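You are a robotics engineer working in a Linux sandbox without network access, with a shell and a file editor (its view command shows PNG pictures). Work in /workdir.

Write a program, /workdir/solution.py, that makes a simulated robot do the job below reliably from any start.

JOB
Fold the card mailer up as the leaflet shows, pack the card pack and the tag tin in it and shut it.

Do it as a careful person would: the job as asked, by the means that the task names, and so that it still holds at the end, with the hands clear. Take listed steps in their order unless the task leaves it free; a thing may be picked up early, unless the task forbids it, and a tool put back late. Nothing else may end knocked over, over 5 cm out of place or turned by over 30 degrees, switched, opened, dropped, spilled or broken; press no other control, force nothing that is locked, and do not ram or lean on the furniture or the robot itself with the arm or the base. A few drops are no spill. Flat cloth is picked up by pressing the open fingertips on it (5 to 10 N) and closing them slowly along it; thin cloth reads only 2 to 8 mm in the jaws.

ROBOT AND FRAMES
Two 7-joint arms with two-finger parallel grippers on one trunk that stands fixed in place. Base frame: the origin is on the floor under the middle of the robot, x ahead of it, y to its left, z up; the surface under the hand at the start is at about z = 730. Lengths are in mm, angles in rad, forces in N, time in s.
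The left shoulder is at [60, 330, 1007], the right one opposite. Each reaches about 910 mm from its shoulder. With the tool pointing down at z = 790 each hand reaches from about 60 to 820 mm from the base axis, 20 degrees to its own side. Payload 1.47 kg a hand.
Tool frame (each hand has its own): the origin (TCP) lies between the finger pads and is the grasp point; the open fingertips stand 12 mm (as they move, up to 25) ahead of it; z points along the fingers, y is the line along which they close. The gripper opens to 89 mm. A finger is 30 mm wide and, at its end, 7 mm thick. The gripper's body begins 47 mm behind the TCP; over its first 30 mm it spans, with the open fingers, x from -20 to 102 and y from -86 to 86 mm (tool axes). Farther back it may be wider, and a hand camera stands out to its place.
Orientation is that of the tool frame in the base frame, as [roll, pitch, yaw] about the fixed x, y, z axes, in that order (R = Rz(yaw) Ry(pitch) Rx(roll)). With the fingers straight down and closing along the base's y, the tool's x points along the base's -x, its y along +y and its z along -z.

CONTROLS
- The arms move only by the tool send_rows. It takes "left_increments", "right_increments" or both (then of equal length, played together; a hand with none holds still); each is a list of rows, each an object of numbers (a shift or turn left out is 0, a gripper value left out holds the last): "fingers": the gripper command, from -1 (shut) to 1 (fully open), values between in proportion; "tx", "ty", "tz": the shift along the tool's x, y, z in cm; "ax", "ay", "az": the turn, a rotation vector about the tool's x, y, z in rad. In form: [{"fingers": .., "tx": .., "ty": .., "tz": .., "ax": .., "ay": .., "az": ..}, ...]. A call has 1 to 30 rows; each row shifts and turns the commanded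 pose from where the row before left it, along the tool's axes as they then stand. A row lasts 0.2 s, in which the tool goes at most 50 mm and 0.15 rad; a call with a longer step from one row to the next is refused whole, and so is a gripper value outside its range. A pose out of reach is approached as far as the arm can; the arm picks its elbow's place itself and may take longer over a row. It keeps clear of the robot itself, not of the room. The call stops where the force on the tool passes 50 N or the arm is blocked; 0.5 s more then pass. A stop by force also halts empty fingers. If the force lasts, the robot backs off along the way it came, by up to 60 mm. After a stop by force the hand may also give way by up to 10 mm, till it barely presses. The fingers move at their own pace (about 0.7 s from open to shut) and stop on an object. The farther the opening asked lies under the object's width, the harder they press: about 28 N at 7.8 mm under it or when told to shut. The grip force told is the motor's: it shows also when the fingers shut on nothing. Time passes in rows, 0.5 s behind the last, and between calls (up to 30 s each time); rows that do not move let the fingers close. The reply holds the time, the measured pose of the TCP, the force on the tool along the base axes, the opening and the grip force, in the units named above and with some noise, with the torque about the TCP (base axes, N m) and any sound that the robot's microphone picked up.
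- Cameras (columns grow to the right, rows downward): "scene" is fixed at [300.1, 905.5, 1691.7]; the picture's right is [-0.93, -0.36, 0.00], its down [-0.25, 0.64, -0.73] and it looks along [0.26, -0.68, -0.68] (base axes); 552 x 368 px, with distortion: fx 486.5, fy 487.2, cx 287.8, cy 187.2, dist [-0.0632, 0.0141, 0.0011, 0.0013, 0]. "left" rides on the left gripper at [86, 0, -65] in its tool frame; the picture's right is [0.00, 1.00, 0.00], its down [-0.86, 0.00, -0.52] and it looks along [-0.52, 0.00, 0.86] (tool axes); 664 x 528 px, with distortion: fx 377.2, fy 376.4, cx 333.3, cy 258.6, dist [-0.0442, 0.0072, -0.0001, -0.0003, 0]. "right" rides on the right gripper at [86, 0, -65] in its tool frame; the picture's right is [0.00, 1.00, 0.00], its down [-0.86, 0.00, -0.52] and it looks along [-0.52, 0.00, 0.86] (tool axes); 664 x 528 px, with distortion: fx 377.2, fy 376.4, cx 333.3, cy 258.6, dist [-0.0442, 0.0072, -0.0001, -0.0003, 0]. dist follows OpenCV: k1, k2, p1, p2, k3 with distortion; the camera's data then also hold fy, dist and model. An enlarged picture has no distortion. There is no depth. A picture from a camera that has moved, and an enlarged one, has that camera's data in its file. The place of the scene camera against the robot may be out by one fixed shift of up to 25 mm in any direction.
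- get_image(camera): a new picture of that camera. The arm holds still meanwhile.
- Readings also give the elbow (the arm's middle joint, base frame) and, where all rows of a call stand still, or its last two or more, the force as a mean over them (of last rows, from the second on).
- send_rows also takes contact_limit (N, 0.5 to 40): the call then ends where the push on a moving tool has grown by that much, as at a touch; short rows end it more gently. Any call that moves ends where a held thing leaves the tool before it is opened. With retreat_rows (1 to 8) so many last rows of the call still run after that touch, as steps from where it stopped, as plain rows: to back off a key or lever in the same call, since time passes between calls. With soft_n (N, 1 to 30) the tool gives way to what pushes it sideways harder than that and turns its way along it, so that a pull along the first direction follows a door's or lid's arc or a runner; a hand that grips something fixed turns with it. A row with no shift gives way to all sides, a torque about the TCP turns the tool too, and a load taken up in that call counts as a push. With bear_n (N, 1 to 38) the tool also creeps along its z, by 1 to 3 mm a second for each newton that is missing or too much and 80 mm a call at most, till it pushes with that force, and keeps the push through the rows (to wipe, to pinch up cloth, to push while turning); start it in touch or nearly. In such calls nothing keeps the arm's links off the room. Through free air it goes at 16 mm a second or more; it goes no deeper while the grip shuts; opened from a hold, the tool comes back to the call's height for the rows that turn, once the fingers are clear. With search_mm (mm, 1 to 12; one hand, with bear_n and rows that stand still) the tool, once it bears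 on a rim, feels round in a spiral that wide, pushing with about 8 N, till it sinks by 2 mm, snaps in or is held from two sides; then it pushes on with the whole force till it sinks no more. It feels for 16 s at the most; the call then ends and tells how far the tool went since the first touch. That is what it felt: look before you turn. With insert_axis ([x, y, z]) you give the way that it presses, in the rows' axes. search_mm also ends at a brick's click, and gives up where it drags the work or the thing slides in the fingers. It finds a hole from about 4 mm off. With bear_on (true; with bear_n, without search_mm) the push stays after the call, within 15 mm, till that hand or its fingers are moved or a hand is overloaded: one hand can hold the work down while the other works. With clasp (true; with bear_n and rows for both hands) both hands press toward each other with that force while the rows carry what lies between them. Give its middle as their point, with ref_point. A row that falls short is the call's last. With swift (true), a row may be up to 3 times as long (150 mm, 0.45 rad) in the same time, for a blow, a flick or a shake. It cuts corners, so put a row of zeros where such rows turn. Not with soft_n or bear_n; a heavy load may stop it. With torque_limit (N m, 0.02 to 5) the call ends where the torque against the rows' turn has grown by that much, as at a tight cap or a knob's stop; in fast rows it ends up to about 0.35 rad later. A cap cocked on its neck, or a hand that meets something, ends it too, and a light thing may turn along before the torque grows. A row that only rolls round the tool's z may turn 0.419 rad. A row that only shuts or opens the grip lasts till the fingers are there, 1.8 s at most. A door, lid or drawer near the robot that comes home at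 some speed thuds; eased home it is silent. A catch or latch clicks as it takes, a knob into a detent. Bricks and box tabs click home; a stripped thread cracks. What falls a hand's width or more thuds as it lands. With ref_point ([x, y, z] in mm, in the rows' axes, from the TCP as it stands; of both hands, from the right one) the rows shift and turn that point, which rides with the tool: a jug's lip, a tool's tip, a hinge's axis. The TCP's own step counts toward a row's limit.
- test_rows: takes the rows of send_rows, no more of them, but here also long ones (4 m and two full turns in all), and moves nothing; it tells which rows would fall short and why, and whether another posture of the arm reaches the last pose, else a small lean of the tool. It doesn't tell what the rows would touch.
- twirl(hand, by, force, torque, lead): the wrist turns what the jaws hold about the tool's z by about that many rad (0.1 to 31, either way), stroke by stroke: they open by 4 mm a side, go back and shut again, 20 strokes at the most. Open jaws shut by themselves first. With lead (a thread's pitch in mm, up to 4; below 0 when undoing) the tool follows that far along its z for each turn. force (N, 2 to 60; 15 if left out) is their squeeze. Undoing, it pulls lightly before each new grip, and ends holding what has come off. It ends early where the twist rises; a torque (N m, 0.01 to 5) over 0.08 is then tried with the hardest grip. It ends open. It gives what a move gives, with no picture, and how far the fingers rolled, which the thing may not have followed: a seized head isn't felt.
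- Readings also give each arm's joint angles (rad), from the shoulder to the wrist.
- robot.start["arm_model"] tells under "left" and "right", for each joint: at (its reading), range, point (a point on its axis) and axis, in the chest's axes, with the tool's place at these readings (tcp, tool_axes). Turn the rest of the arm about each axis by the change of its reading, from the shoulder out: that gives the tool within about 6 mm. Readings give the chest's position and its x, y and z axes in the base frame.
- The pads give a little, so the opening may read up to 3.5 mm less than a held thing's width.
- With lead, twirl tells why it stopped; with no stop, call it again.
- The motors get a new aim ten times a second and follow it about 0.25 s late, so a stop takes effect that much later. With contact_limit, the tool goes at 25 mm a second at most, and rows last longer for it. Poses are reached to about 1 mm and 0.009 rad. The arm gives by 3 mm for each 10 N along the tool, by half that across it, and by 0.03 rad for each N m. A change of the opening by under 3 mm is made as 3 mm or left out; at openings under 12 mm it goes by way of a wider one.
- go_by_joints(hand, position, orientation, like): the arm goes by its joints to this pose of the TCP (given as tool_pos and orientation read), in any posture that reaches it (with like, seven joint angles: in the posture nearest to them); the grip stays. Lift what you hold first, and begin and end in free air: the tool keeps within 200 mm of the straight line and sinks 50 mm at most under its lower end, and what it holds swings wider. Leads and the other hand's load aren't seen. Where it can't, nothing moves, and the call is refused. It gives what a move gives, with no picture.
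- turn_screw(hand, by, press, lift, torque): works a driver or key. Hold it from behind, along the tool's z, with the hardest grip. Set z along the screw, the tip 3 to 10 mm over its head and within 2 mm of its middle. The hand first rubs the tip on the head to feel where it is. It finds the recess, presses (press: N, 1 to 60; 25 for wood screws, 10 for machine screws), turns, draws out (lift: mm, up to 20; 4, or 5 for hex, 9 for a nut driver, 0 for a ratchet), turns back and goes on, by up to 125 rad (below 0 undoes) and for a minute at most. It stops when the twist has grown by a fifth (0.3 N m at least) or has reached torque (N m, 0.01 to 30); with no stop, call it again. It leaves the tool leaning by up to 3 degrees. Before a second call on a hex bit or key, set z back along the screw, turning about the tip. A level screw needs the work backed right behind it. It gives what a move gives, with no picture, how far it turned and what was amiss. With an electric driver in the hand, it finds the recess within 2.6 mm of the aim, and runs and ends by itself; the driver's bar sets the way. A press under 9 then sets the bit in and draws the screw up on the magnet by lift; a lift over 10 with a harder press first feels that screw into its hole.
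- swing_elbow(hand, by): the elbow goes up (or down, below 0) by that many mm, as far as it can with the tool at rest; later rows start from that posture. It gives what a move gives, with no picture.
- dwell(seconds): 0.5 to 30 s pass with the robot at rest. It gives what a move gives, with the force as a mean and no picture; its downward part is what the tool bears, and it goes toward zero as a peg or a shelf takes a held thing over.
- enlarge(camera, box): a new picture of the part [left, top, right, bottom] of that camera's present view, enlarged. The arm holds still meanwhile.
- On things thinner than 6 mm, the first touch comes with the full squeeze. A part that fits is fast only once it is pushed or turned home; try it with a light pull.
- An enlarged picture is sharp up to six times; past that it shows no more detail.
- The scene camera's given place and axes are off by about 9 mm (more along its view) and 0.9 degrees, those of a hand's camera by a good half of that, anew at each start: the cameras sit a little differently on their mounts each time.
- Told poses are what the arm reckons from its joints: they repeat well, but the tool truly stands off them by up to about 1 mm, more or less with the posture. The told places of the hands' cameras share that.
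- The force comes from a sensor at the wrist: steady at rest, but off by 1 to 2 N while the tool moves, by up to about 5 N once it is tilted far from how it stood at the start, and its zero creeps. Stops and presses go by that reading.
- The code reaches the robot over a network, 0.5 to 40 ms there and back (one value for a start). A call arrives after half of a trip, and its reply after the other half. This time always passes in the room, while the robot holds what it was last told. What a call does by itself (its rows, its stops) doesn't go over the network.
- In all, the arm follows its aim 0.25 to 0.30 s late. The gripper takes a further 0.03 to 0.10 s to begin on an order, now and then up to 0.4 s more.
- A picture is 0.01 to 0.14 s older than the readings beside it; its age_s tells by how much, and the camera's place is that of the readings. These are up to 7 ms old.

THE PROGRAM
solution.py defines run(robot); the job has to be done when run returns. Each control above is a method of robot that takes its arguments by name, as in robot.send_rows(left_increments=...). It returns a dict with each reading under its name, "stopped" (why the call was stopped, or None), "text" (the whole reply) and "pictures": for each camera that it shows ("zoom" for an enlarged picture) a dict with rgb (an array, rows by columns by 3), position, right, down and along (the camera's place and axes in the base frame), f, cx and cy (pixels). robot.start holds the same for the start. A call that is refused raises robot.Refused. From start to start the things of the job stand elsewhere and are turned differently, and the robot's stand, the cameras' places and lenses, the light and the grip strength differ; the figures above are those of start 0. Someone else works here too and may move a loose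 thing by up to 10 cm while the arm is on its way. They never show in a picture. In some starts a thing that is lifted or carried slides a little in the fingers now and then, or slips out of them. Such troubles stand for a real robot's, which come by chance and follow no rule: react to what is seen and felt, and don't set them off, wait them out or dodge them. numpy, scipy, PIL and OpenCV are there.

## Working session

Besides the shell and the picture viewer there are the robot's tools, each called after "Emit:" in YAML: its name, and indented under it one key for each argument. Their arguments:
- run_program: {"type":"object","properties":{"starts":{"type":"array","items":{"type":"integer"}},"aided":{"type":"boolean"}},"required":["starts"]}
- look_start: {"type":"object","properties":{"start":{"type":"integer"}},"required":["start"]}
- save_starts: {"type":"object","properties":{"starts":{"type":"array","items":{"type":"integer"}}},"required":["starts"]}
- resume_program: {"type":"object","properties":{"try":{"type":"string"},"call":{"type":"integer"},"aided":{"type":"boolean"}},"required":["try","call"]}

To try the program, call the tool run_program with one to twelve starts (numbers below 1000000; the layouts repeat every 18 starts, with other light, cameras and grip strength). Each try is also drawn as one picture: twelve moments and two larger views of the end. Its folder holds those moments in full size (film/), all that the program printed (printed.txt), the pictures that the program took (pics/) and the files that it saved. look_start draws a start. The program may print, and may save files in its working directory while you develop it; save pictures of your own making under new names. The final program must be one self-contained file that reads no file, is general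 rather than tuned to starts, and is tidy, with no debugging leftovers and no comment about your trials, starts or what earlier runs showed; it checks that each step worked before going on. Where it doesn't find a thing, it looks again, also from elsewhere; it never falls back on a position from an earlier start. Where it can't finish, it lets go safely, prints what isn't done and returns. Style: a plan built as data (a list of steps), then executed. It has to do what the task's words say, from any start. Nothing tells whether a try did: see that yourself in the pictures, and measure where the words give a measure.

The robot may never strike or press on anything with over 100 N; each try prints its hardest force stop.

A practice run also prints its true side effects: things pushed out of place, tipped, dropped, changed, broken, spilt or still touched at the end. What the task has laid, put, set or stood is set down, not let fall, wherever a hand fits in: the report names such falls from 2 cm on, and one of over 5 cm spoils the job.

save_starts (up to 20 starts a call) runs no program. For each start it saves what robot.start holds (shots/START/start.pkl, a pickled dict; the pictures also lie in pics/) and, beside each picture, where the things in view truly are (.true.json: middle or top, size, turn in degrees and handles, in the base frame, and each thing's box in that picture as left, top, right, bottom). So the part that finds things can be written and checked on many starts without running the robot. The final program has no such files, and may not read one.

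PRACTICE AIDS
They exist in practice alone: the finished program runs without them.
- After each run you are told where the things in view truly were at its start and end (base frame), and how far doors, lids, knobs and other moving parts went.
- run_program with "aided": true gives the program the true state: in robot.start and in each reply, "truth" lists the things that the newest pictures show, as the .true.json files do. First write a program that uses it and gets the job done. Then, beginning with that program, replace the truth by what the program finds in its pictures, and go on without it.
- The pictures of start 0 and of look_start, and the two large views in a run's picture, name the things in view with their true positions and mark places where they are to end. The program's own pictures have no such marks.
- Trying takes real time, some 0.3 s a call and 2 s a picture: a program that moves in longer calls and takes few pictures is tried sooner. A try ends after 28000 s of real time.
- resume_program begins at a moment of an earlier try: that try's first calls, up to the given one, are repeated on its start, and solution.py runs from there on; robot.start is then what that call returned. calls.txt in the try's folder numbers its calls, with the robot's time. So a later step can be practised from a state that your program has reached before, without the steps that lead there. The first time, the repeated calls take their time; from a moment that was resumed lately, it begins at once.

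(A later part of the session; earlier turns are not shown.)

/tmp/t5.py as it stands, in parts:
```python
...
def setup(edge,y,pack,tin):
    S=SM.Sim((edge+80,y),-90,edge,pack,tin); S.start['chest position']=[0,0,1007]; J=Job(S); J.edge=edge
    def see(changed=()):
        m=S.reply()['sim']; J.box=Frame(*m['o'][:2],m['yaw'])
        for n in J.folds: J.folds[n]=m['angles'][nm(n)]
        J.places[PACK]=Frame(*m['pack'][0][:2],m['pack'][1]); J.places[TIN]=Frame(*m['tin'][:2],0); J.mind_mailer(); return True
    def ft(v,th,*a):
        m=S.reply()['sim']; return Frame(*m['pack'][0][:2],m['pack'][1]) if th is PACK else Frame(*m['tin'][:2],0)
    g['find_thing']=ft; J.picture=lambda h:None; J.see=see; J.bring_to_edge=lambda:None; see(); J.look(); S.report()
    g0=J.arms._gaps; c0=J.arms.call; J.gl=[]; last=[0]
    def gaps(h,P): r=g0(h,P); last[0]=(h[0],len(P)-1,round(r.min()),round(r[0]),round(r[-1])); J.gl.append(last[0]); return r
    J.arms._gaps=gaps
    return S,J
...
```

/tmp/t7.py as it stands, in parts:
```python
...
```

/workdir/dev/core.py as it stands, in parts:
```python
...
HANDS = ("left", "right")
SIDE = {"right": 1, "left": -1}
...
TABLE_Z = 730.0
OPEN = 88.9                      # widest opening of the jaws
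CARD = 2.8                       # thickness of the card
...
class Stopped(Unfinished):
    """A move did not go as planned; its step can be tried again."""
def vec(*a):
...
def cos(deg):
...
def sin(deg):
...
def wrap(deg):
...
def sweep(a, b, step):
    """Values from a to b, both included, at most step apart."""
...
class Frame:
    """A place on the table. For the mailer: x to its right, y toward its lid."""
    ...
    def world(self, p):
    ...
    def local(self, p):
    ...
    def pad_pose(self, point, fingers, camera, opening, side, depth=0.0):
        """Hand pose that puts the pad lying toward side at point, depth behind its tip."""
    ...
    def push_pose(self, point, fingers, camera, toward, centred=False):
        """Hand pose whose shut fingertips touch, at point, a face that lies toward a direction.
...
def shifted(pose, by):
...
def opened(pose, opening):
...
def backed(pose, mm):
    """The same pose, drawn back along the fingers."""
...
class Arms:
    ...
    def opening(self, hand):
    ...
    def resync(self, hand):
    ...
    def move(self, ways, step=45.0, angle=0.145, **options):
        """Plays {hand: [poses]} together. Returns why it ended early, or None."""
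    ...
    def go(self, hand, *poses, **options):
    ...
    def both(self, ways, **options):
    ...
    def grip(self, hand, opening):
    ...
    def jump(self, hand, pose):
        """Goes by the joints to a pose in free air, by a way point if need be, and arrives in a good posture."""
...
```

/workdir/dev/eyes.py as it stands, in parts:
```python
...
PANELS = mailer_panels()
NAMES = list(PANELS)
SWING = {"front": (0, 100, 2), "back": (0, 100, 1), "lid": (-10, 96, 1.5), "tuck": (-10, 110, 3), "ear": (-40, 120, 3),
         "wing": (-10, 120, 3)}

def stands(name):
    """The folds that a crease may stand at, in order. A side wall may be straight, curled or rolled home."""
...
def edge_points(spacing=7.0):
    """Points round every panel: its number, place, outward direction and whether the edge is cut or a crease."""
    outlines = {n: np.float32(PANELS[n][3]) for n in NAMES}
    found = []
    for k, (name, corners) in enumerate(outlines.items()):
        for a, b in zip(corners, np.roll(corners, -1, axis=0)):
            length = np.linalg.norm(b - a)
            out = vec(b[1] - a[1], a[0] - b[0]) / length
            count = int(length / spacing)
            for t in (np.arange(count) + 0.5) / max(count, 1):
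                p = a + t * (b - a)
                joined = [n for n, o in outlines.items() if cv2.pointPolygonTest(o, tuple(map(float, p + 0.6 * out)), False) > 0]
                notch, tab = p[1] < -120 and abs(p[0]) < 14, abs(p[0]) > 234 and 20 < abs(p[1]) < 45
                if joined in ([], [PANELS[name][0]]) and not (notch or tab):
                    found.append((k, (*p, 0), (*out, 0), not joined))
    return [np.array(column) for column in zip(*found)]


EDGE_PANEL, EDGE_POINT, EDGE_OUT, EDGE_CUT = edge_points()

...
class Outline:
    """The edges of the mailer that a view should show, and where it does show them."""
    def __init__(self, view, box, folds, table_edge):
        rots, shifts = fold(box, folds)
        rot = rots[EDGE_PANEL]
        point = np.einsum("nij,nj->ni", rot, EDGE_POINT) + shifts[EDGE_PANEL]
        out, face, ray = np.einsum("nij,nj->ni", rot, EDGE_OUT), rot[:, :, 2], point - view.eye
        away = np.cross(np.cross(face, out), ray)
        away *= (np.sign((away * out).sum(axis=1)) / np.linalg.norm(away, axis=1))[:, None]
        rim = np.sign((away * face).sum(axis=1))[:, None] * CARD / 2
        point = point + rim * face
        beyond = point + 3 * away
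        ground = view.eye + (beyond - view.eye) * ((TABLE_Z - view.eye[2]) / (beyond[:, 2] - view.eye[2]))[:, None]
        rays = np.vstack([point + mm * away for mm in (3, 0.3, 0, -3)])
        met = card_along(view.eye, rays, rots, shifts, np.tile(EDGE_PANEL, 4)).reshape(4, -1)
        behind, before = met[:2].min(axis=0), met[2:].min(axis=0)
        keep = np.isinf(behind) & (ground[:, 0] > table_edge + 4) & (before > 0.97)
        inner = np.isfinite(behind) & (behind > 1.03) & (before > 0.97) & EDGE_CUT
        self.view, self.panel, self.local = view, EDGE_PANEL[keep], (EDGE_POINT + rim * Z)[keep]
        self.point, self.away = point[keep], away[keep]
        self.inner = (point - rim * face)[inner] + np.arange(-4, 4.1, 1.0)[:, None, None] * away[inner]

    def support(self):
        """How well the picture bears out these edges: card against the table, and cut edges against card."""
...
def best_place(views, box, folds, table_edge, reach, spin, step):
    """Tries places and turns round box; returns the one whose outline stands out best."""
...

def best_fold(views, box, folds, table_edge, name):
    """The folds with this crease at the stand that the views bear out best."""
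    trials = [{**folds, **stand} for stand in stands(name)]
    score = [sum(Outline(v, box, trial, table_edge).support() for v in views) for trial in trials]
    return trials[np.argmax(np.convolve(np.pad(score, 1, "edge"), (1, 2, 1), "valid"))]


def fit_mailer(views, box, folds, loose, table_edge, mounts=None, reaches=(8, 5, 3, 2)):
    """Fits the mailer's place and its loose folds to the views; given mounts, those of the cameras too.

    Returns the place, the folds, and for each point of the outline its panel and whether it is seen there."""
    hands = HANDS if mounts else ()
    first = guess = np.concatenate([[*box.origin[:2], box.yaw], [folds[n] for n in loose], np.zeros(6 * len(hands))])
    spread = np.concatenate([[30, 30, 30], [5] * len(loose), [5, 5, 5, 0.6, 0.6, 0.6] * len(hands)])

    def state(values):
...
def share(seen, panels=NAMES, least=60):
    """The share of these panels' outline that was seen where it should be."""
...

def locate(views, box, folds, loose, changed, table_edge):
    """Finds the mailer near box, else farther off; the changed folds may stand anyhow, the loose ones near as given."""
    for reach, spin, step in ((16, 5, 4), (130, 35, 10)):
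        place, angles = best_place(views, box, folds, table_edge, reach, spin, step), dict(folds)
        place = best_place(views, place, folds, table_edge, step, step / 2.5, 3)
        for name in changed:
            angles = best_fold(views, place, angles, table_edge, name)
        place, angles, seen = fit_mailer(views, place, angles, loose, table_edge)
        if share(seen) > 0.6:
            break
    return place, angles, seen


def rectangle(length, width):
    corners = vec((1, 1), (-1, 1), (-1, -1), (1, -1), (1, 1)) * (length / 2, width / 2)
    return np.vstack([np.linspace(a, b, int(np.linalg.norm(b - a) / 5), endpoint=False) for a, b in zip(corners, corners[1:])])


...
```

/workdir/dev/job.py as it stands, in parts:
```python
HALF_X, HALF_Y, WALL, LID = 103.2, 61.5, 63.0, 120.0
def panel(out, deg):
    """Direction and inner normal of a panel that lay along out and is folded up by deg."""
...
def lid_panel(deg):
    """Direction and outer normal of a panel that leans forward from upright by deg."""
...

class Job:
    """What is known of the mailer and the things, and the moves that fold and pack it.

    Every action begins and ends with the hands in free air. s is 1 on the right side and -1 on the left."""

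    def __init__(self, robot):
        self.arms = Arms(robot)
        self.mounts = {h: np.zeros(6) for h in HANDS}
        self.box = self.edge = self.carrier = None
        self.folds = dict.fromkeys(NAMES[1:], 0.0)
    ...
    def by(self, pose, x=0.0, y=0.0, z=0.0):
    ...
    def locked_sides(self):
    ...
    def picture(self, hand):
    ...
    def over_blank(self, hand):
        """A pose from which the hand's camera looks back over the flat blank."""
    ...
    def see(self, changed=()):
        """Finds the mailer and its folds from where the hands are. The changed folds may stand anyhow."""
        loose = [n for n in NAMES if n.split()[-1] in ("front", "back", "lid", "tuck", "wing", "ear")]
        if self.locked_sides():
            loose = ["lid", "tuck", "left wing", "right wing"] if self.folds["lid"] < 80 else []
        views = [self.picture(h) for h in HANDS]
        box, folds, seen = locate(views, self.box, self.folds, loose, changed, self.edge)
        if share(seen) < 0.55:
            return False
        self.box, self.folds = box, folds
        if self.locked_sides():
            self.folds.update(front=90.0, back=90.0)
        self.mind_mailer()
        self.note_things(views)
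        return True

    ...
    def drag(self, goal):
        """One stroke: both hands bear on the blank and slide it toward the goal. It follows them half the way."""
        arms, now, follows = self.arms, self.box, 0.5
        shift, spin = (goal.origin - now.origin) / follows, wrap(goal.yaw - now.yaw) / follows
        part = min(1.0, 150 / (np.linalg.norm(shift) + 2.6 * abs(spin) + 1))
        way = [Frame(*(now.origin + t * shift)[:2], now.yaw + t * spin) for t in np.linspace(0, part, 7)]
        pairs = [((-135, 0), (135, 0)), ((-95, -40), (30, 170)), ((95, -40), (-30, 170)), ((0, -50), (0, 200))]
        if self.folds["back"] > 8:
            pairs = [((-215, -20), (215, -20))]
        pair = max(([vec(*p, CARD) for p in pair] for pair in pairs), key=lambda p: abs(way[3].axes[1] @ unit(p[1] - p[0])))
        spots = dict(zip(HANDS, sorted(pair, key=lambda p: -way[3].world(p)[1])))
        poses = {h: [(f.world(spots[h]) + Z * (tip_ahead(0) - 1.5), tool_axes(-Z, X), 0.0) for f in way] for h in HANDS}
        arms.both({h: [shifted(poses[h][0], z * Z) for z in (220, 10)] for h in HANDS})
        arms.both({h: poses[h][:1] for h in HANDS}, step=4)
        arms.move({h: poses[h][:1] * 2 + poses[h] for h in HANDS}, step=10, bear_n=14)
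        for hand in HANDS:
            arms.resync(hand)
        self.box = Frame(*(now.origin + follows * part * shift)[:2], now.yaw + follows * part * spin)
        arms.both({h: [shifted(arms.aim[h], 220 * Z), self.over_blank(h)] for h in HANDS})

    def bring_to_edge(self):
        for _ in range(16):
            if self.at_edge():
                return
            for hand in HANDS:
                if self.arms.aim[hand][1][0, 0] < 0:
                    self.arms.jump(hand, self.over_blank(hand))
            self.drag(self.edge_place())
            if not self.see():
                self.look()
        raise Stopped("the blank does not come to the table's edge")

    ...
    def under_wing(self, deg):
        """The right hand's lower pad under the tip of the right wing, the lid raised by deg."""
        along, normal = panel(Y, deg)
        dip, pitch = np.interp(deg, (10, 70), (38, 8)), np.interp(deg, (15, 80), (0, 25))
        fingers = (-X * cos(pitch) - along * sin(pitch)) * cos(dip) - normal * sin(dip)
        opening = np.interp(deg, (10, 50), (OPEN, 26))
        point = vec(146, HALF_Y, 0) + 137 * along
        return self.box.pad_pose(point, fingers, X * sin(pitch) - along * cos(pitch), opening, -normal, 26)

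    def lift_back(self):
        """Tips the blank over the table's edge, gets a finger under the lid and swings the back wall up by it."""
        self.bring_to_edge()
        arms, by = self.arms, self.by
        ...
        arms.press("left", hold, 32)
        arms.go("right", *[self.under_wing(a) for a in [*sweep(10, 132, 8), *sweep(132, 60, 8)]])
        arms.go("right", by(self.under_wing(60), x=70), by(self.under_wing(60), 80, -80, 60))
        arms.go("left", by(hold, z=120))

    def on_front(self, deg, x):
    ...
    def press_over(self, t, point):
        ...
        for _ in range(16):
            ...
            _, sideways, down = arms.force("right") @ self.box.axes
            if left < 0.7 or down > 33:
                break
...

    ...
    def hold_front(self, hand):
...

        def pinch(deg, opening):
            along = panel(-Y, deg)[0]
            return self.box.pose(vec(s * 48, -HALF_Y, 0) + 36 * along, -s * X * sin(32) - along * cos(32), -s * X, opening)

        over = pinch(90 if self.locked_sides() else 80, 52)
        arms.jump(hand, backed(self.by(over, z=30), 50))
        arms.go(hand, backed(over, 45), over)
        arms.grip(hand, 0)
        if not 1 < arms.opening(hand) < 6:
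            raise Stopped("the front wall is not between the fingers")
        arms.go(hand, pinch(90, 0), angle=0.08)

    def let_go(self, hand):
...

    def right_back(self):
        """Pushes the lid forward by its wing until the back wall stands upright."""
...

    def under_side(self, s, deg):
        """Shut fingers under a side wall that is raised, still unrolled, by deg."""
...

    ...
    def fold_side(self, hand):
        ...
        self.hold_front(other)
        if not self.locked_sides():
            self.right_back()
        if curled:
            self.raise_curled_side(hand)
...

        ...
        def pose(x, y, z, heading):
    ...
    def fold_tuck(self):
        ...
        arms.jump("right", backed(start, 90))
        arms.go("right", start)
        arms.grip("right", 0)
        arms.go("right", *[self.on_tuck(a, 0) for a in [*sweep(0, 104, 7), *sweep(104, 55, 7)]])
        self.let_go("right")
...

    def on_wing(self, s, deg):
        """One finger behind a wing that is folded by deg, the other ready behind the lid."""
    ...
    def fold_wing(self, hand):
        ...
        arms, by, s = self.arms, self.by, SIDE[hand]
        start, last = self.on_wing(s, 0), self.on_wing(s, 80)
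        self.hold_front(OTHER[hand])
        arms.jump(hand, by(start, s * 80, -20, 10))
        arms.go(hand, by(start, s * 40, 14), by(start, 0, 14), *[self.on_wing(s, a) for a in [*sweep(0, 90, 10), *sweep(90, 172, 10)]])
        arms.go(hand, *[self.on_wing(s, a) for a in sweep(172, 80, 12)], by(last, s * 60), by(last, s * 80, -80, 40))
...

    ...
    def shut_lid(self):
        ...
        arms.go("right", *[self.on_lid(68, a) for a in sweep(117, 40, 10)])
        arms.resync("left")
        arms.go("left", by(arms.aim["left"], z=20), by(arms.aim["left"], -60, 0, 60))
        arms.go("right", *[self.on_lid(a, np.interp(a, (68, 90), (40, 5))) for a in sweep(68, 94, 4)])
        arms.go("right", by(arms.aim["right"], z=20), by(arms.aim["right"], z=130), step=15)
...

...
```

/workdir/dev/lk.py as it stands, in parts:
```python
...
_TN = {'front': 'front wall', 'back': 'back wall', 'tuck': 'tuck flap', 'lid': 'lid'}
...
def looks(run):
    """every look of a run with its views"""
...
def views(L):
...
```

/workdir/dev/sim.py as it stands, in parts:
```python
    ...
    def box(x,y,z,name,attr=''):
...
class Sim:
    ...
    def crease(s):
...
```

```bash
cd /workdir; python3 - <<'E'
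s=open('dev/eyes.py').read()
def rep(a,b):
    global s
    assert s.count(a)==1,(s.count(a),a); s=s.replace(a,b)
rep('''SWING = {"front": (0, 100, 2), "back": (0, 100, 1), "lid": (-10, 96, 1.5), "tuck": (-10, 110, 3), "ear": (-40, 120, 3),
         "wing": (-10, 120, 3)}''','''SWING = {"front": (0, 104, 2), "back": (0, 104, 1.3), "lid": (-10, 96, 1.5), "tuck": (-10, 110, 3), "ear": (-54, 114, 4),
         "wing": (-32, 116, 4)}''')
a=s.index('def best_fold('); b=s.index('def fit_mailer(')
s=s[:a]+'''def best_fold(views, box, folds, table_edge, name, stay=0.0):
    """The folds with this crease at the stand that the views bear out best; stay is what a big change must gain."""
    trials = [{**folds, **stand} for stand in stands(name)]
    score = [sum(Outline(v, box, trial, table_edge).support() for v in views)
             - stay * min(abs(trial[name] - folds[name]) / 30, 1) for trial in trials]
    return trials[np.argmax(np.convolve(np.pad(score, 1, "edge"), (1, 2, 1), "valid"))]


'''+s[b:]
a=s.index('def locate('); b=s.index('def rectangle(')
s=s[:a]+'''def carried_by(name):
    """A panel and all the panels that hang on it."""
    return [name] + [n for child in NAMES if PANELS[child][0] == name for n in carried_by(child)]


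def locate(views, box, folds, loose, changed, table_edge):
    """Finds the mailer near box, else farther off. The changed folds may stand anyhow, the loose ones may have moved."""
    for reach, spin, step in ((16, 5, 4), (130, 35, 10)):
        place, angles = best_place(views, box, folds, table_edge, reach, spin, step), folds
        place = best_place(views, place, folds, table_edge, step, step / 2.5, 3)
        for name in changed:
            angles = best_fold(views, place, angles, table_edge, name)
        place, angles, seen = fit_mailer(views, place, angles, loose, table_edge)
        doubted = [name for name in loose if share(seen, carried_by(name), 8) < 0.75]
        for name in doubted:
            angles = best_fold(views, place, angles, table_edge, name, 0.5)
        if doubted:
            place, angles, seen = fit_mailer(views, place, angles, loose, table_edge)
        if share(seen) > 0.65:
            break
    return place, angles, seen


'''+s[b:]
open('dev/eyes.py','w').write(s)
E
cat > /tmp/a5.py <<'E'
import lk,vt,time
from lk import *
from lk import _TN
ab=lambda n:''.join(w[0] for w in _TN[n].split())
for run in sys.argv[1:]:
    f=dict.fromkeys(NAMES[1:],0.0); print(run)
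    for L in looks(run):
        if not L['changed'] and L['true']['back']<5: continue
        vs=views(L); t=time.time()
        for h in HANDS:
            if L['folds'][h+' outer']>80: f.update(stands(h+' outer')[-1])
        locked=max(f['left outer'],f['right outer'])>80
        loose=[n for n in NAMES if n.split()[-1] in (('lid','tuck','wing') if locked else ('front','back','wing','ear'))]
        b,f,seen=locate(vs,Frame(*L['box']),f,loose,L['changed'],L['edge'])
        m=L['T']['card mailer']; d=b.local(m['centre'])
        names=list(L['changed'])+[n for n in loose if n not in L['changed'] and abs(f[n]-L['true'][n])>(2 if n=='back' else 6)]
        print(' ',L['n'],f"{d[0]:.0f},{d[1]:.0f},{wrap(m['yaw']-b.yaw):.0f} s{share(seen):.2f}",*[f"{ab(n)}={f[n]:.0f}/{L['true'][n]:.0f}" for n in names],f'{time.time()-t:.0f}s')
E
(dev/r /tmp/a5.py 036_start12 036_start9 > /tmp/o1 &  dev/r /tmp/a5.py 036_start6 > /tmp/o2; wait); cat /tmp/o1 /tmp/o2
```

```text
036_start12
  49 -2,0,0 s0.87 bw=54/52 rlw=6/13 3s
  74 0,0,1 s0.87 fw=34/33 2s
  112 -0,1,1 s0.92 bw=97/97 4s
  145 -0,1,0 s0.94 fw=71/84 1s
  171 -0,0,1 s0.98 rbe=90/88 fw=74/84 3s
  195 -0,1,1 s0.96 rfe=89/89 1s
  201 0,1,1 s0.98 rfe=86/89 1s
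  207 -0,1,1 s0.96 rfe=85/89 1s
  232 -0,0,1 s0.99 lbe=88/87 1s
  257 -0,1,1 s0.99 lfe=83/89 1s
  289 -0,1,1 s0.91 row=52/55 fw=69/85 rlw=42/53 lfe=81/89 2s
  318 1,1,0 s0.94 row=52/57 fw=69/85 rfe=98/89 lfe=80/89 2s
  348 -0,0,1 s0.81 row=56/55 fw=70/85 lfe=79/89 2s
  378 -1,1,0 s0.92 row=52/53 fw=76/85 3s
036_start9
  61 -1,-1,-1 s0.86 bw=54/53 3s
  85 -0,-1,0 s0.86 fw=37/34 2s
  122 -1,0,-0 s0.86 bw=98/97 4s
  157 0,0,0 s0.84 fw=67/77 rfe=-2/-13 lfe=0/-13 2s
  189 -0,-0,0 s0.91 fw=85/88 2s
  213 -0,-0,0 s0.86 rbe=88/89 4s
  219 1,-0,0 s0.80 rbe=85/89 2s
  225 -0,-0,0 s0.90 rbe=89/89 2s
036_start6
  49 1,-1,-0 s0.90 bw=54/53 3s
  74 1,-1,0 s0.94 fw=33/33 1s
  111 1,-1,0 s0.97 bw=99/98 3s
  144 1,-1,-0 s0.96 fw=84/86 2s
  174 1,-1,0 s0.96 fw=87/87 1s
  200 1,-1,-0 s0.93 rbe=94/95 3s
  224 1,-1,-0 s0.96 rfe=90/88 2s
  249 1,-1,-0 s0.97 lbe=91/92 1s
  273 1,-1,0 s0.97 lfe=90/89 2s
  304 1,-1,0 s0.91 row=56/56 fw=76/88 3s
  333 1,-2,-0 s0.94 row=52/52 fw=75/88 2s
  363 0,-1,-1 s0.95 row=52/52 fw=76/88 2s
  393 -0,-1,-1 s0.87 row=60/61 fw=78/88 2s
```

```bash
cd /workdir; cat > /tmp/a6.py <<'E'
from lk import *
for run,n in (('036_start12',145),('036_start9',157),('036_start6',304),('036_start12',257)):
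    L=[l for l in looks(run) if l['n']==n][0]; vs=views(L); m=L['T']['card mailer']
    f={k:(v if np.isfinite(v) else 0) for k,v in L['true'].items()}; b,_,_=fit_mailer(vs,Frame(*m['centre'][:2],m['yaw']),f,[],L['edge'])
    print(n,'true',f['front']); A=range(60,100,3); R=[]
    for a in A:
        os=[Outline(v,b,{**f,'front':a},L['edge']) for v in vs]; tot=sum(o.support() for o in os)
        for o in os: o.inner=np.zeros(0)
        sil=sum(o.support() for o in os); R.append((sil,tot-sil))
    R=np.array(R); print(np.array(A)); print(np.round(R[:,0]-R[:,0].min(),1)); print(np.round(R[:,1]-R[:,1].min(),1))
    if n==145: cv2.imwrite('/tmp/o.png',np.hstack([cv2.resize(v.picture['rgb'][130:330,x:x+330,::-1],None,fx=2,fy=2) for v,x in zip(vs,(30,330))]))
E
dev/r /tmp/a6.py
```

```text
145 true 84.2
[60 63 66 69 72 75 78 81 84 87 90 93 96 99]
[ 5.   0.   6.4 13.  15.1 15.5 15.9 16.  15.6 16.  16.1 15.9 15.7 15.7]
[ 4.9  4.9  5.3  6.8  5.8  2.   2.   9.1 11.1 10.1  2.8  1.2  0.4  0. ]
157 true 77.4
[60 63 66 69 72 75 78 81 84 87 90 93 96 99]
[0.  0.  1.  2.6 4.8 5.3 5.6 5.2 5.  5.  5.2 5.3 5.5 5.5]
[5.8 5.8 5.8 6.7 7.7 8.4 8.6 6.3 4.1 3.2 1.4 0.6 0.3 0. ]
304 true 87.5
[60 63 66 69 72 75 78 81 84 87 90 93 96 99]
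[0.  0.7 4.4 8.9 9.4 9.5 9.3 9.6 9.6 9.6 9.6 9.6 9.6 9.6]
[0.8 1.2 1.3 1.6 3.1 1.  0.  0.3 2.4 3.6 3.5 1.4 0.9 0.2]
257 true 70.9
[60 63 66 69 72 75 78 81 84 87 90 93 96 99]
[1.1 0.3 0.  6.1 6.2 6.2 6.3 6.3 6.3 6.3 6.3 6.3 6.3 6.3]
[4.7 5.  6.4 7.2 9.4 7.4 5.3 3.9 2.8 1.9 1.2 0.8 0.3 0. ]
```

View /tmp/o.png

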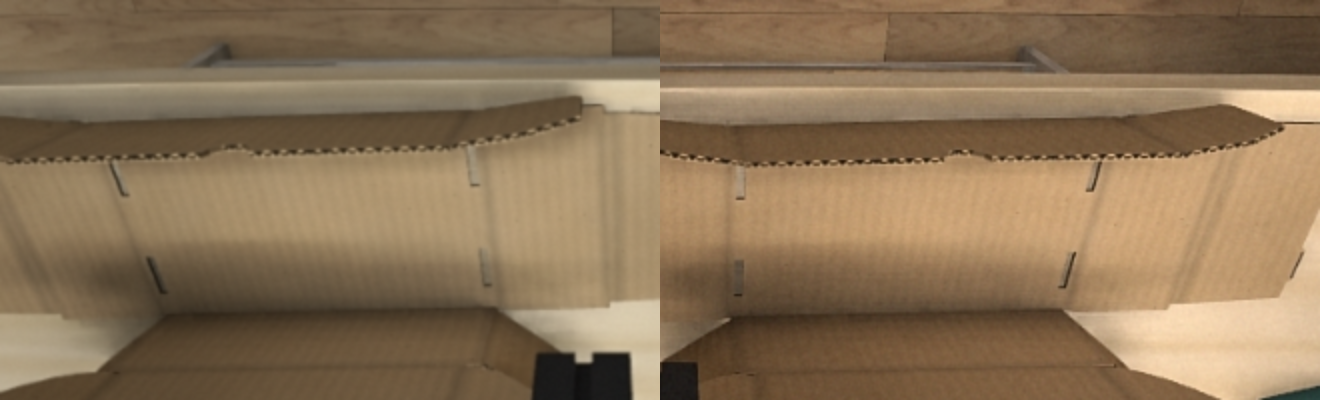

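```bash
cd /workdir; python3 - <<'E'
s=open('dev/eyes.py').read()
def rep(a,b):
    global s
    assert s.count(a)==1,(s.count(a),a); s=s.replace(a,b)
rep('''its number, place, outward direction and whether the edge is cut or a crease."""''','''its number, place, outward direction and the panel that it stays with."""''')
rep('''found.append((k, (*p, 0), (*out, 0), not joined))''','''found.append((k, (*p, 0), (*out, 0), NAMES.index(joined[0]) if joined else k))''')
rep('EDGE_OUT, EDGE_CUT = edge','EDGE_OUT, EDGE_OWNER = edge')
rep('& (before > 0.97) & EDGE_CUT','& (before > 0.97) & (EDGE_OWNER == EDGE_PANEL)')
rep('''        self.view, self.panel, self.local = view, EDGE_PANEL[keep], (EDGE_POINT + rim * Z)[keep]
        self.point, self.away = point[keep], away[keep]
''','''        self.view, self.panel, self.point, self.away = view, EDGE_OWNER[keep], point[keep], away[keep]
        self.local = np.einsum("nji,nj->ni", rots[self.panel], self.point - shifts[self.panel])
''')
open('dev/eyes.py','w').write(s)

s=open('dev/job.py').read()
rep('''        loose = [n for n in NAMES if n.split()[-1] in ("front", "back", "lid", "tuck", "wing", "ear")]
''','''        loose = [n for n in NAMES if n.split()[-1] in ("front", "back", "wing", "ear")]
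''')
a=s.index('        poses = {h: [(f.world(spots[h])'); b=s.index('    def bring_to_edge')
s=s[:a]+'''        poses = {h: [pressing(h, f.world(spots[h])) for f in way] for h in HANDS}
        hover = 200 if self.folds["back"] > 8 else 110
        arms.both({h: [shifted(poses[h][0], z * Z) for z in (hover, 14)] for h in HANDS})
        arms.both({h: poses[h][:1] for h in HANDS}, step=4)
        arms.move({h: poses[h][:1] * 2 + poses[h] for h in HANDS}, step=10, bear_n=14)
        self.box = Frame(*(now.origin + follows * part * shift)[:2], now.yaw + follows * part * spin)
        arms.lift_off(HANDS, hover * Z)
        arms.both({h: [self.over_blank(h)] for h in HANDS})

'''+s[b:]
rep('''class Job:
''','''def pressing(hand, point):
    """Shut fingers set down on a point; far from the shoulder they lean, to reach it."""
    lean = np.interp(np.linalg.norm(point[:2] - (60, -330 * SIDE[hand])), (560, 700), (0, 20))
    return Frame(*point[:2], 0).push_pose((0, 0, point[2] - TABLE_Z - 1.5), X * sin(lean) - Z * cos(lean), X, -Z, centred=True)


class Job:
''')
rep('for _ in range(16):\n            if self.at_edge','for _ in range(24):\n            if self.at_edge')
rep('''np.interp(deg, (10, 70), (38, 8)), np''','''np.interp(deg, (10, 60), (38, 0)), np''')
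rep('''opening = np.interp(deg, (10, 50), (OPEN, 26))
        point = vec(146, HALF_Y, 0) + 137 * along
        return self.box.pad_pose(point, fingers, X * sin(pitch) - along * cos(pitch), opening, -normal, 26)''',
'''opening = np.interp(deg, (10, 45, 62), (OPEN, 30, 0))
        point = vec(146, HALF_Y, CARD / 2) + 137 * along - normal * np.interp(deg, (45, 62), (CARD / 2, 0.5))
        return self.box.pad_pose(point, fingers, X * sin(pitch) - along * cos(pitch), opening, -normal, 26)''')
rep('''        arms.go("right", *[self.under_wing(a) for a in [*sweep(10, 132, 8), *sweep(132, 60, 8)]])
        arms.go("right", by(self.under_wing(60), x=70), by(self.under_wing(60), 80, -80, 60))
''','''        arms.go("right", *[self.under_wing(a) for a in [*sweep(10, 132, 8), *sweep(132, 60, 8)]])
        last = opened(self.under_wing(60), 50)
        arms.go("right", last, by(last, x=70), by(last, 80, -80, 60))
''')
rep('down > 33:','down > 30:')
a=s.index('    def right_back('); b=s.index('    def under_side(')
s=s[:a]+'''    def on_wing_tip(self, s, lean, deg, opening):
        """A hand astride a wing that is folded forward by deg, while the lid leans forward by lean."""
        along, normal = lid_panel(lean)
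        out = s * X * cos(deg) - normal * sin(deg)
        point = vec(s * 92.5, HALF_Y, CARD / 2) + 137 * along + 26 * out
        return self.box.pose(point, -out * cos(20) - along * sin(20), along, opening)

    def set_lid(self, hand):
        """Stands the lid all but upright by a wing, and bends that wing back out of the side wall's way."""
        arms, s = self.arms, SIDE[hand]
        lean, deg = self.folds["back"] - 90 + self.folds["lid"] * 0.55, self.folds[hand + " wing"]
        upright, start = 0 if self.locked_sides() else -2.5, self.on_wing_tip(s, lean, deg, 64)
        arms.jump(hand, backed(start, 90))
        arms.go(hand, start)
        self.pinch(hand, "the wing")
        arms.go(hand, *[self.on_wing_tip(s, upright, a, 0) for a in [*sweep(deg, -28, 7), -20, -12]], step=12)
        self.let_go(hand)
        arms.go(hand, self.by(arms.aim[hand], s * 30, -130))

'''+s[b:]
rep('''        if not self.locked_sides():
            self.right_back()
''','''        self.set_lid(hand)
''')
rep('''        arms.grip(hand, 0)
        if not 1 < arms.opening(hand) < 6:
            raise Stopped("the front wall is not between the fingers")
        arms.go(hand, pinch(90, 0), angle=0.08)
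''','''        self.pinch(hand, "the front wall")
        arms.go(hand, on_wall(90, 0), angle=0.08)

    def pinch(self, hand, what):
        self.arms.grip(hand, 0)
        if not 1 < self.arms.opening(hand) < 6:
            raise Stopped(f"{what} is not between the fingers")
''')
rep('''        def pinch(deg, opening):
            along = panel(-Y, deg)[0]''','''        def on_wall(deg, opening):
            along = panel(-Y, deg)[0]''')
rep('over = pinch(90 if','over = on_wall(90 if')
rep('''        arms.go("right", start)
        arms.grip("right", 0)
''','''        arms.go("right", start)
        self.pinch("right", "the tuck flap")
''')
rep('start, last = self.on_wing(s, 0), self.on_wing(s, 80)','start, last = self.on_wing(s, -24), self.on_wing(s, 80)')
rep('[*sweep(0, 90, 10), *sweep(90, 172, 10)]])','sweep(-24, 172, 10)])')
rep('''        arms.resync("left")
        arms.go("left", by(arms.aim["left"], z=20), by(arms.aim["left"], -60, 0, 60))
''','''        arms.lift_off(["left"], self.box.axes @ vec(-60, 0, 40))
''')
open('dev/job.py','w').write(s)
s=open('dev/core.py').read()
s+='''
    def lift_off(self, hands, shift):
        """Ends a push: the hands rise clear, take their true poses as their aims and go on by shift."""
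        for step in (22 * Z, shift):
            for hand in hands:
                self.resync(hand)
            self.both({h: [shifted(self.aim[h], step)] for h in hands})
'''
open('dev/core.py','w').write(s)
E
(dev/r /tmp/a5.py 036_start12 036_start9 > /tmp/o1 &  (dev/mk final; dev/r /tmp/t5.py b) > /tmp/o2 2>&1; wait); cat /tmp/o1; cut -c1-170 /tmp/o2
```

```text
036_start12
  49 -2,0,0 s0.87 bw=54/52 rlw=6/13 3s
  74 0,0,1 s0.87 fw=34/33 2s
  112 -0,1,1 s0.92 bw=97/97 4s
  145 -0,1,0 s0.94 fw=71/84 1s
  171 -0,0,1 s0.98 rbe=90/88 fw=74/84 3s
  195 -0,1,1 s0.96 rfe=90/89 1s
  201 0,1,1 s0.98 rfe=86/89 2s
  207 -0,1,1 s0.96 rfe=90/89 2s
  232 -0,0,1 s0.98 lbe=89/87 1s
  257 -0,1,1 s0.99 lfe=90/89 2s
  289 -0,1,1 s0.88 row=52/55 fw=70/85 rfe=41/89 rlw=38/53 lfe=-2/89 3s
  318 1,1,0 s0.89 row=48/57 fw=78/85 rfe=42/89 rbe=95/88 rlw=45/51 lfe=-3/89 2s
  348 -1,-0,1 s0.91 row=52/55 fw=78/85 rfe=41/89 rbe=94/87 lfe=-2/89 2s
  378 -2,0,0 s0.87 row=52/53 fw=78/85 rfe=40/89 rbe=93/86 lfe=-2/89 2s
036_start9
  61 -1,-1,-1 s0.86 bw=54/53 3s
  85 -0,-1,0 s0.86 fw=37/34 2s
  122 -1,0,-0 s0.86 bw=98/97 4s
  157 0,0,0 s0.86 fw=73/77 3s
  189 -0,-0,0 s0.92 fw=85/88 3s
  213 -0,-0,0 s0.86 rbe=88/89 4s
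  219 1,-0,0 s0.80 rbe=85/89 2s
  225 -0,-0,0 s0.89 rbe=89/89 2s
(400, -30, (652, 276, 18), (661, -371))
  lift the back wall {'back': 60} [480. -30.] -90   !! l.J7=5 l.J4=7 r.J7=4 r.J4=6
       r1:7(40,72) r2:20(40,72) r2:40(40,72)
  lift the front wall {'front': 36} [476. -24.] -90   !! l.J7=5 r.J7=4 r.J4=2
       r1:25(123,38) r2:38(123,38)
  stand the back wall up {'back': 94} [474. -24.] -90   !! l.J7=5 l.J4=7 r.J7=5
  stand the front wall up {'front': 91} [484. -25.] -88   !! l.J7=5 l.J4=7 r.J7=5 r.J4=4
       l1:21(130,35) l2:35(130,35)
  fold the right back ear in {' back ear': 96} [483. -24.] -88   !! l.J7=5 l.J4=7 r.J7=4 r.J5=5 r.J6=2
       l1:24(130,37) l2:37(130,37) r1:26(173,48) r2:48(173,48) r1:11(167,130) r2:58(167,130)
  fold the right front ear i {'front ear': 97} [483. -24.] -88   !! l.J7=5 l.J4=7 r.J7=4 r.J4=4
       l2:46(130,46)
  fold the left back ear in {' back ear': 97} [483. -24.] -88   !! r.J7=4 l.jump=-62 l.J7=5 l.J5=-1 r.J4=7
       r2:42(130,42)
  fold the left front ear in {'front ear': 97} [483. -25.] -88   !! r.J7=4 l.J7=5 l.J4=5 r.J4=7
       r2:43(130,43)
  raise the right side and r {'ght outer': 0} [496. -27.] -89 the wing is not between the fingers  !! l.J7=5 l.J4=6 r.J7=4
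       r1:22(151,53) r2:53(151,53)
   not done
  raise the left side and ro {'eft outer': 0} [496. -29.] -89 the wing is not between the fingers  !! r.J7=4 r.J4=7 l.J7=5
       l1:24(179,55) l2:55(179,55)
   not done
  pack the card pack {} [496. -29.] -89   !! l.J7=1 l.J4=8
  pack the tag tin {} [496. -29.] -89   !! r.J7=4 r.J4=8
  fold the tuck flap {'tuck': 0} [496. -42.] -94 the tuck flap is not between the fingers  !! l.J7=5 l.J4=7 r.J7=4
       r2:57(149,57)
   not done
  fold the right wing {'ight wing': 89} [497. -40.] -94   !! l.J7=5 l.J4=7 r.J7=4 r.J4=7
       l1:14(130,17) l2:17(130,17) r1:-6(145,38) r2:38(145,38)
  fold the left wing {'left wing': 89} [497. -41.] -94   !! r.J7=4 r.J4=6 l.J7=5 l.J4=8
       r1:-1(130,4) r2:4(130,4) l1:-7(171,41) l2:41(171,41)
  shut the lid {'lid': 49} [491. -41.] -94   !! l.J7=5 r.jump=-62 r.J7=0 r.J4=7 r.J5=-1
       l1:23(130,29) l2:29(130,29) r1:7(148,43) r2:43(148,43)
   not done
```

```bash
cd /workdir; python3 - <<'E'
s=open('dev/eyes.py').read()
def rep(a,b):
    global s
    assert s.count(a)==1,(s.count(a),a); s=s.replace(a,b)
rep('''        doubted = [name for name in loose if share(seen, carried_by(name), 8) < 0.75]
        for name in doubted:
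            angles = best_fold(views, place, angles, table_edge, name, 0.5)
        if doubted:
            place, angles, seen = fit_mailer(views, place, angles, loose, table_edge)
''','''        for name in NAMES:
            if name in changed or name in loose and (name == "front" or share(seen, carried_by(name), 8) < 0.75):
                angles = best_fold(views, place, angles, table_edge, name, 0.0 if name in changed else 0.6)
        place, angles, seen = fit_mailer(views, place, angles, loose, table_edge)
''')
open('dev/eyes.py','w').write(s)
E
(dev/r /tmp/a5.py 036_start12 036_start10 > /tmp/o1 &  dev/r /tmp/t7.py > /tmp/o2 2>&1; wait); cat /tmp/o1; cut -c1-170 /tmp/o2 | head -14
```

```text
036_start12
  49 -2,0,0 s0.87 bw=54/52 rlw=6/13 3s
  74 0,0,1 s0.87 fw=34/33 2s
  112 -0,1,1 s0.92 bw=97/97 4s
  145 -0,1,0 s0.97 fw=83/84 1s
  171 -0,0,1 s0.98 rbe=90/88 3s
  195 -0,1,1 s0.96 rfe=90/89 2s
  201 0,1,1 s0.98 rfe=86/89 2s
  207 -0,1,1 s0.96 rfe=86/89 2s
  232 -0,0,1 s0.99 lbe=89/87 2s
  257 -0,1,1 s0.99 lfe=86/89 2s
  289 -0,1,1 s0.93 row=52/55 rlw=42/53 3s
  318 1,1,0 s0.95 row=52/57 rlw=45/51 3s
  348 -1,-0,1 s0.92 row=52/55 rfe=106/89 3s
  378 -1,1,0 s0.92 row=52/53 rfe=106/89 3s
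036_start10
  39 1,1,-0 s0.98 bw=0/-0 2s
  58 1,0,-0 s0.99 bw=0/-0 2s
  77 2,1,0 s1.00 bw=0/0 2s
  142 -1,1,-0 s0.92 bw=54/53 3s
  167 -0,1,0 s1.00 fw=32/32 1s
  205 -1,1,-0 s0.97 bw=98/98 rbe=-46/-38 3s
  237 -0,0,-0 s0.96 fw=85/85 rbe=-46/-38 3s
  261 -0,0,-1 s0.99 rbe=89/88 3s
  283 0,1,-1 s1.00 rfe=90/89 2s
  307 -0,1,-1 s0.99 lbe=95/91 2s
  331 -0,1,-0 s1.00 lfe=90/89 2s
  362 0,1,-1 s0.94 row=48/51 3s
  391 0,-0,0 s0.97 row=56/59 3s
  420 0,0,0 s0.97 row=52/56 3s
  449 -0,0,-0 s0.98 row=56/59 3s
    hold_front 340 d=0,0,-0 back=82 router=0 rtop=0 rinner=-0 w0  !! l.J7=5
    hold_front 341 d=-0,0,-0 back=82 router=0 rtop=0 rinner=-0 w0  !! l.J7=5 l.J4=6
    pinch 346 d=-0,-0,-0 back=82 router=0 rtop=-0 rinner=-0 w0 L_pad>front:51 !! l.J7=6
    hold_front 343 d=-1,-0,-0 back=82 router=0 rtop=-0 rinner=-0 w0 L_pad>front:51 !! l.J4=7
    set_lid 366 d=-1,-0,-0 back=82 router=0 rtop=-0 rinner=-0 w64 L_pad>front:51 !! r.J7=4
    set_lid 367 d=-1,-0,-0 back=82 router=0 rtop=-0 rinner=-0 w64 L_pad>front:51 !! r.J7=5
    pinch 346 d=-1,0,-0 back=82 router=0 rtop=-0 rinner=-0 w0 L_pad>front:51 R_plate>rwing:29 R_pad>rwing:31 !! r.J7=8
    draw_back 618 d=-1,1,0 back=78 router=1 rtop=1 rinner=1 w12 L_pad>front:91 R_plate>rwing:60 R_pad>rwing:79 !! r.J7=8
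    draw_back 618 d=-0,1,0 back=78 router=0 rtop=0 rinner=0 w12 L_pad>front:51 !! l.J4=7
    look 114 d=-0,1,0 back=78 router=0 rtop=0 rinner=0 w12  !! l.J4=8
    look 114 d=-0,1,0 back=78 router=0 rtop=0 rinner=0 w12 
    look 114 d=-0,1,0 back=79 router=0 rtop=0 rinner=0 w12  !! l.J7=5
    look 114 d=-0,1,0 back=79 router=0 rtop=0 rinner=0 w0 
  raise the right side and r {'ght outer': 0} [481. -30.] -90 the wing is not between the fingers  !! r.J7=4
```

```bash
cd /workdir; sed -i "s/    g0=J.arms._gaps; c0/    J.pinch=lambda h,w:J.arms.grip(h,0)\n    g0=J.arms._gaps; c0/" /tmp/t5.py; cp /tmp/t5.py dev/t5.py; cp /tmp/t7.py dev/t7.py; cp /tmp/a5.py dev/a5.py; (dev/r /tmp/t5.py a > /tmp/o1 2>&1 &  dev/r /tmp/t7.py > /tmp/o2 2>&1; wait); cut -c1-170 /tmp/o1; cut -c1-150 /tmp/o2 | sed -n 7,16p; tail -2 /tmp/o2
```

```text
(250, 120, (486, 425, -139), (549, -181))
  lift the back wall {'back': 60} [330. 120.] -90   !! l.jump=-7 l.J7=4 l.J4=1 r.J7=7 r.J4=2
  lift the front wall {'front': 36} [426.  94.] -90   !! l.J7=4 l.J4=4 r.J7=7 r.J4=3
       r1:21(133,38) r2:38(133,38)
  stand the back wall up {'back': 94} [424.  94.] -90   !! l.J7=4 r.J7=5 r.J4=8 l.J4=6
  stand the front wall up {'front': 91} [434.  94.] -88   !! l.J7=4 r.J7=7 r.J4=6 l.J4=6
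       l1:13(130,35) l2:35(130,35)
  fold the right back ear in {' back ear': 96} [433.  94.] -88   !! l.J7=4 l.J4=6 r.jump=-63 r.J7=4 r.J5=-1
       l1:17(130,37) l2:37(130,37) r2:48(186,48) r1:-7(194,130) r2:29(194,130) r2:38(194,130) r2:14(194,130) r2:34(194,130) r2:57(194,130)
  fold the right front ear i {'front ear': 97} [433.  94.] -88   !! l.J7=4 r.J7=7 r.J4=5 l.J4=6
       l2:46(130,46)
  fold the left back ear in {' back ear': 96} [433.  94.] -88   !! r.J7=5 r.J4=6 l.jump=-7 l.J7=4 l.J4=2 l.J5=5
       r2:42(130,42) l2:52(183,52)
  fold the left front ear in {'front ear': 97} [433.  94.] -88   !! r.J7=5 r.J4=6 l.jump=-9 l.J7=4 l.J4=1 l.J1=5
       r2:43(130,43)
  raise the right side and r {'ght outer': 45} [433.  98.] -88   !! l.J7=4 l.J4=3 r.J7=5 r.J4=5 r.J5=-1
       r1:29(184,53) r2:53(184,53)
   not done
  raise the left side and ro {'eft outer': 44} [433.  94.] -88   !! r.J7=7 r.J4=6 l.jump=-5 l.J7=3 l.J4=3 l.J5=3 l.J6=2
       l1:21(140,55) l2:55(140,55)
   not done
  pack the card pack {} [433.  94.] -88   !! l.J7=0 l.J4=4
  pack the tag tin {} [433.  94.] -88   !! r.J7=7 r.J4=7
  fold the tuck flap {'tuck': 49} [433.  95.] -88   !! l.J7=4 l.J4=4 r.J7=7 r.J4=5
  fold the right wing {'ight wing': 89} [433.  97.] -88   !! l.J7=4 l.J4=4 r.J7=4 r.J4=6
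       l1:8(130,26) l2:26(130,26) r1:8(165,36) r2:36(165,36)
  fold the left wing {'left wing': 89} [433.  95.] -88   !! r.J7=7 r.J4=6 l.J7=4 l.J4=6
       r1:4(130,4) l1:-2(138,37) l2:37(138,37)
  shut the lid {'lid': 92} [433.  95.] -88   !! l.J7=4 l.J4=5 r.J7=7 r.J4=7 r.J6=6
       l1:17(130,29) l2:29(130,29) r1:23(163,43) r2:43(163,43) l1:2(64,3)
    set_lid 368 d=-1,0,-0 back=82 router=0 rtop=-0 rinner=-0 w0 L_pad>front:51 R_plate>rwing:29 R_pad>rwing:31 !! r.J7=8
    set_lid 369 d=-12,1,4 back=94 router=-0 rtop=-0 rinner=0 w0 L_pad>front:73 R_plate>rwing:61 R_pad>rwing:51 !! r.J7=6
    let_go 351 d=-4,-0,-0 back=83 router=0 rtop=-0 rinner=0 w30 L_pad>front:84 R_plate>rwing:28 R_pad>rwing:26 !! r.J7=7
    let_go 352 d=-4,-0,-0 back=83 router=-0 rtop=-0 rinner=0 w30 L_pad>front:51 !! r.J7=7
    set_lid 371 d=-4,-0,-0 back=83 router=-0 rtop=-0 rinner=0 w30 L_pad>front:51 !! r.J7=5
    raise_side 387 d=-4,-0,-0 back=83 router=-0 rtop=-0 rinner=0 w0 L_pad>front:51 !! r.J7=5
    raise_side 388 d=-5,-0,-0 back=83 router=0 rtop=-0 rinner=-0 w0 L_pad>front:51 !! r.J7=6
    raise_side 391 d=-6,-0,0 back=83 router=-0 rtop=-0 rinner=-0 w0 L_pad>front:51 !! l.J4=7
    raise_side 392 d=-6,-0,-0 back=83 router=-0 rtop=-0 rinner=-0 w0 L_pad>front:51
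    raise_side 393 d=-5,0,0 back=83 router=8 rtop=4 rinner=3 w0 L_pad>front:51 R_bar>rinner:1 !! l.J4=7
  raise the right side and r {'ght outer': 89} [480. -25.] -90   !! r.J5=0 r.J7=3
       r1:20(149,53) r2:53(149,53)
```

```bash
cd /workdir; dev/mk
```

```text
(no output)
```

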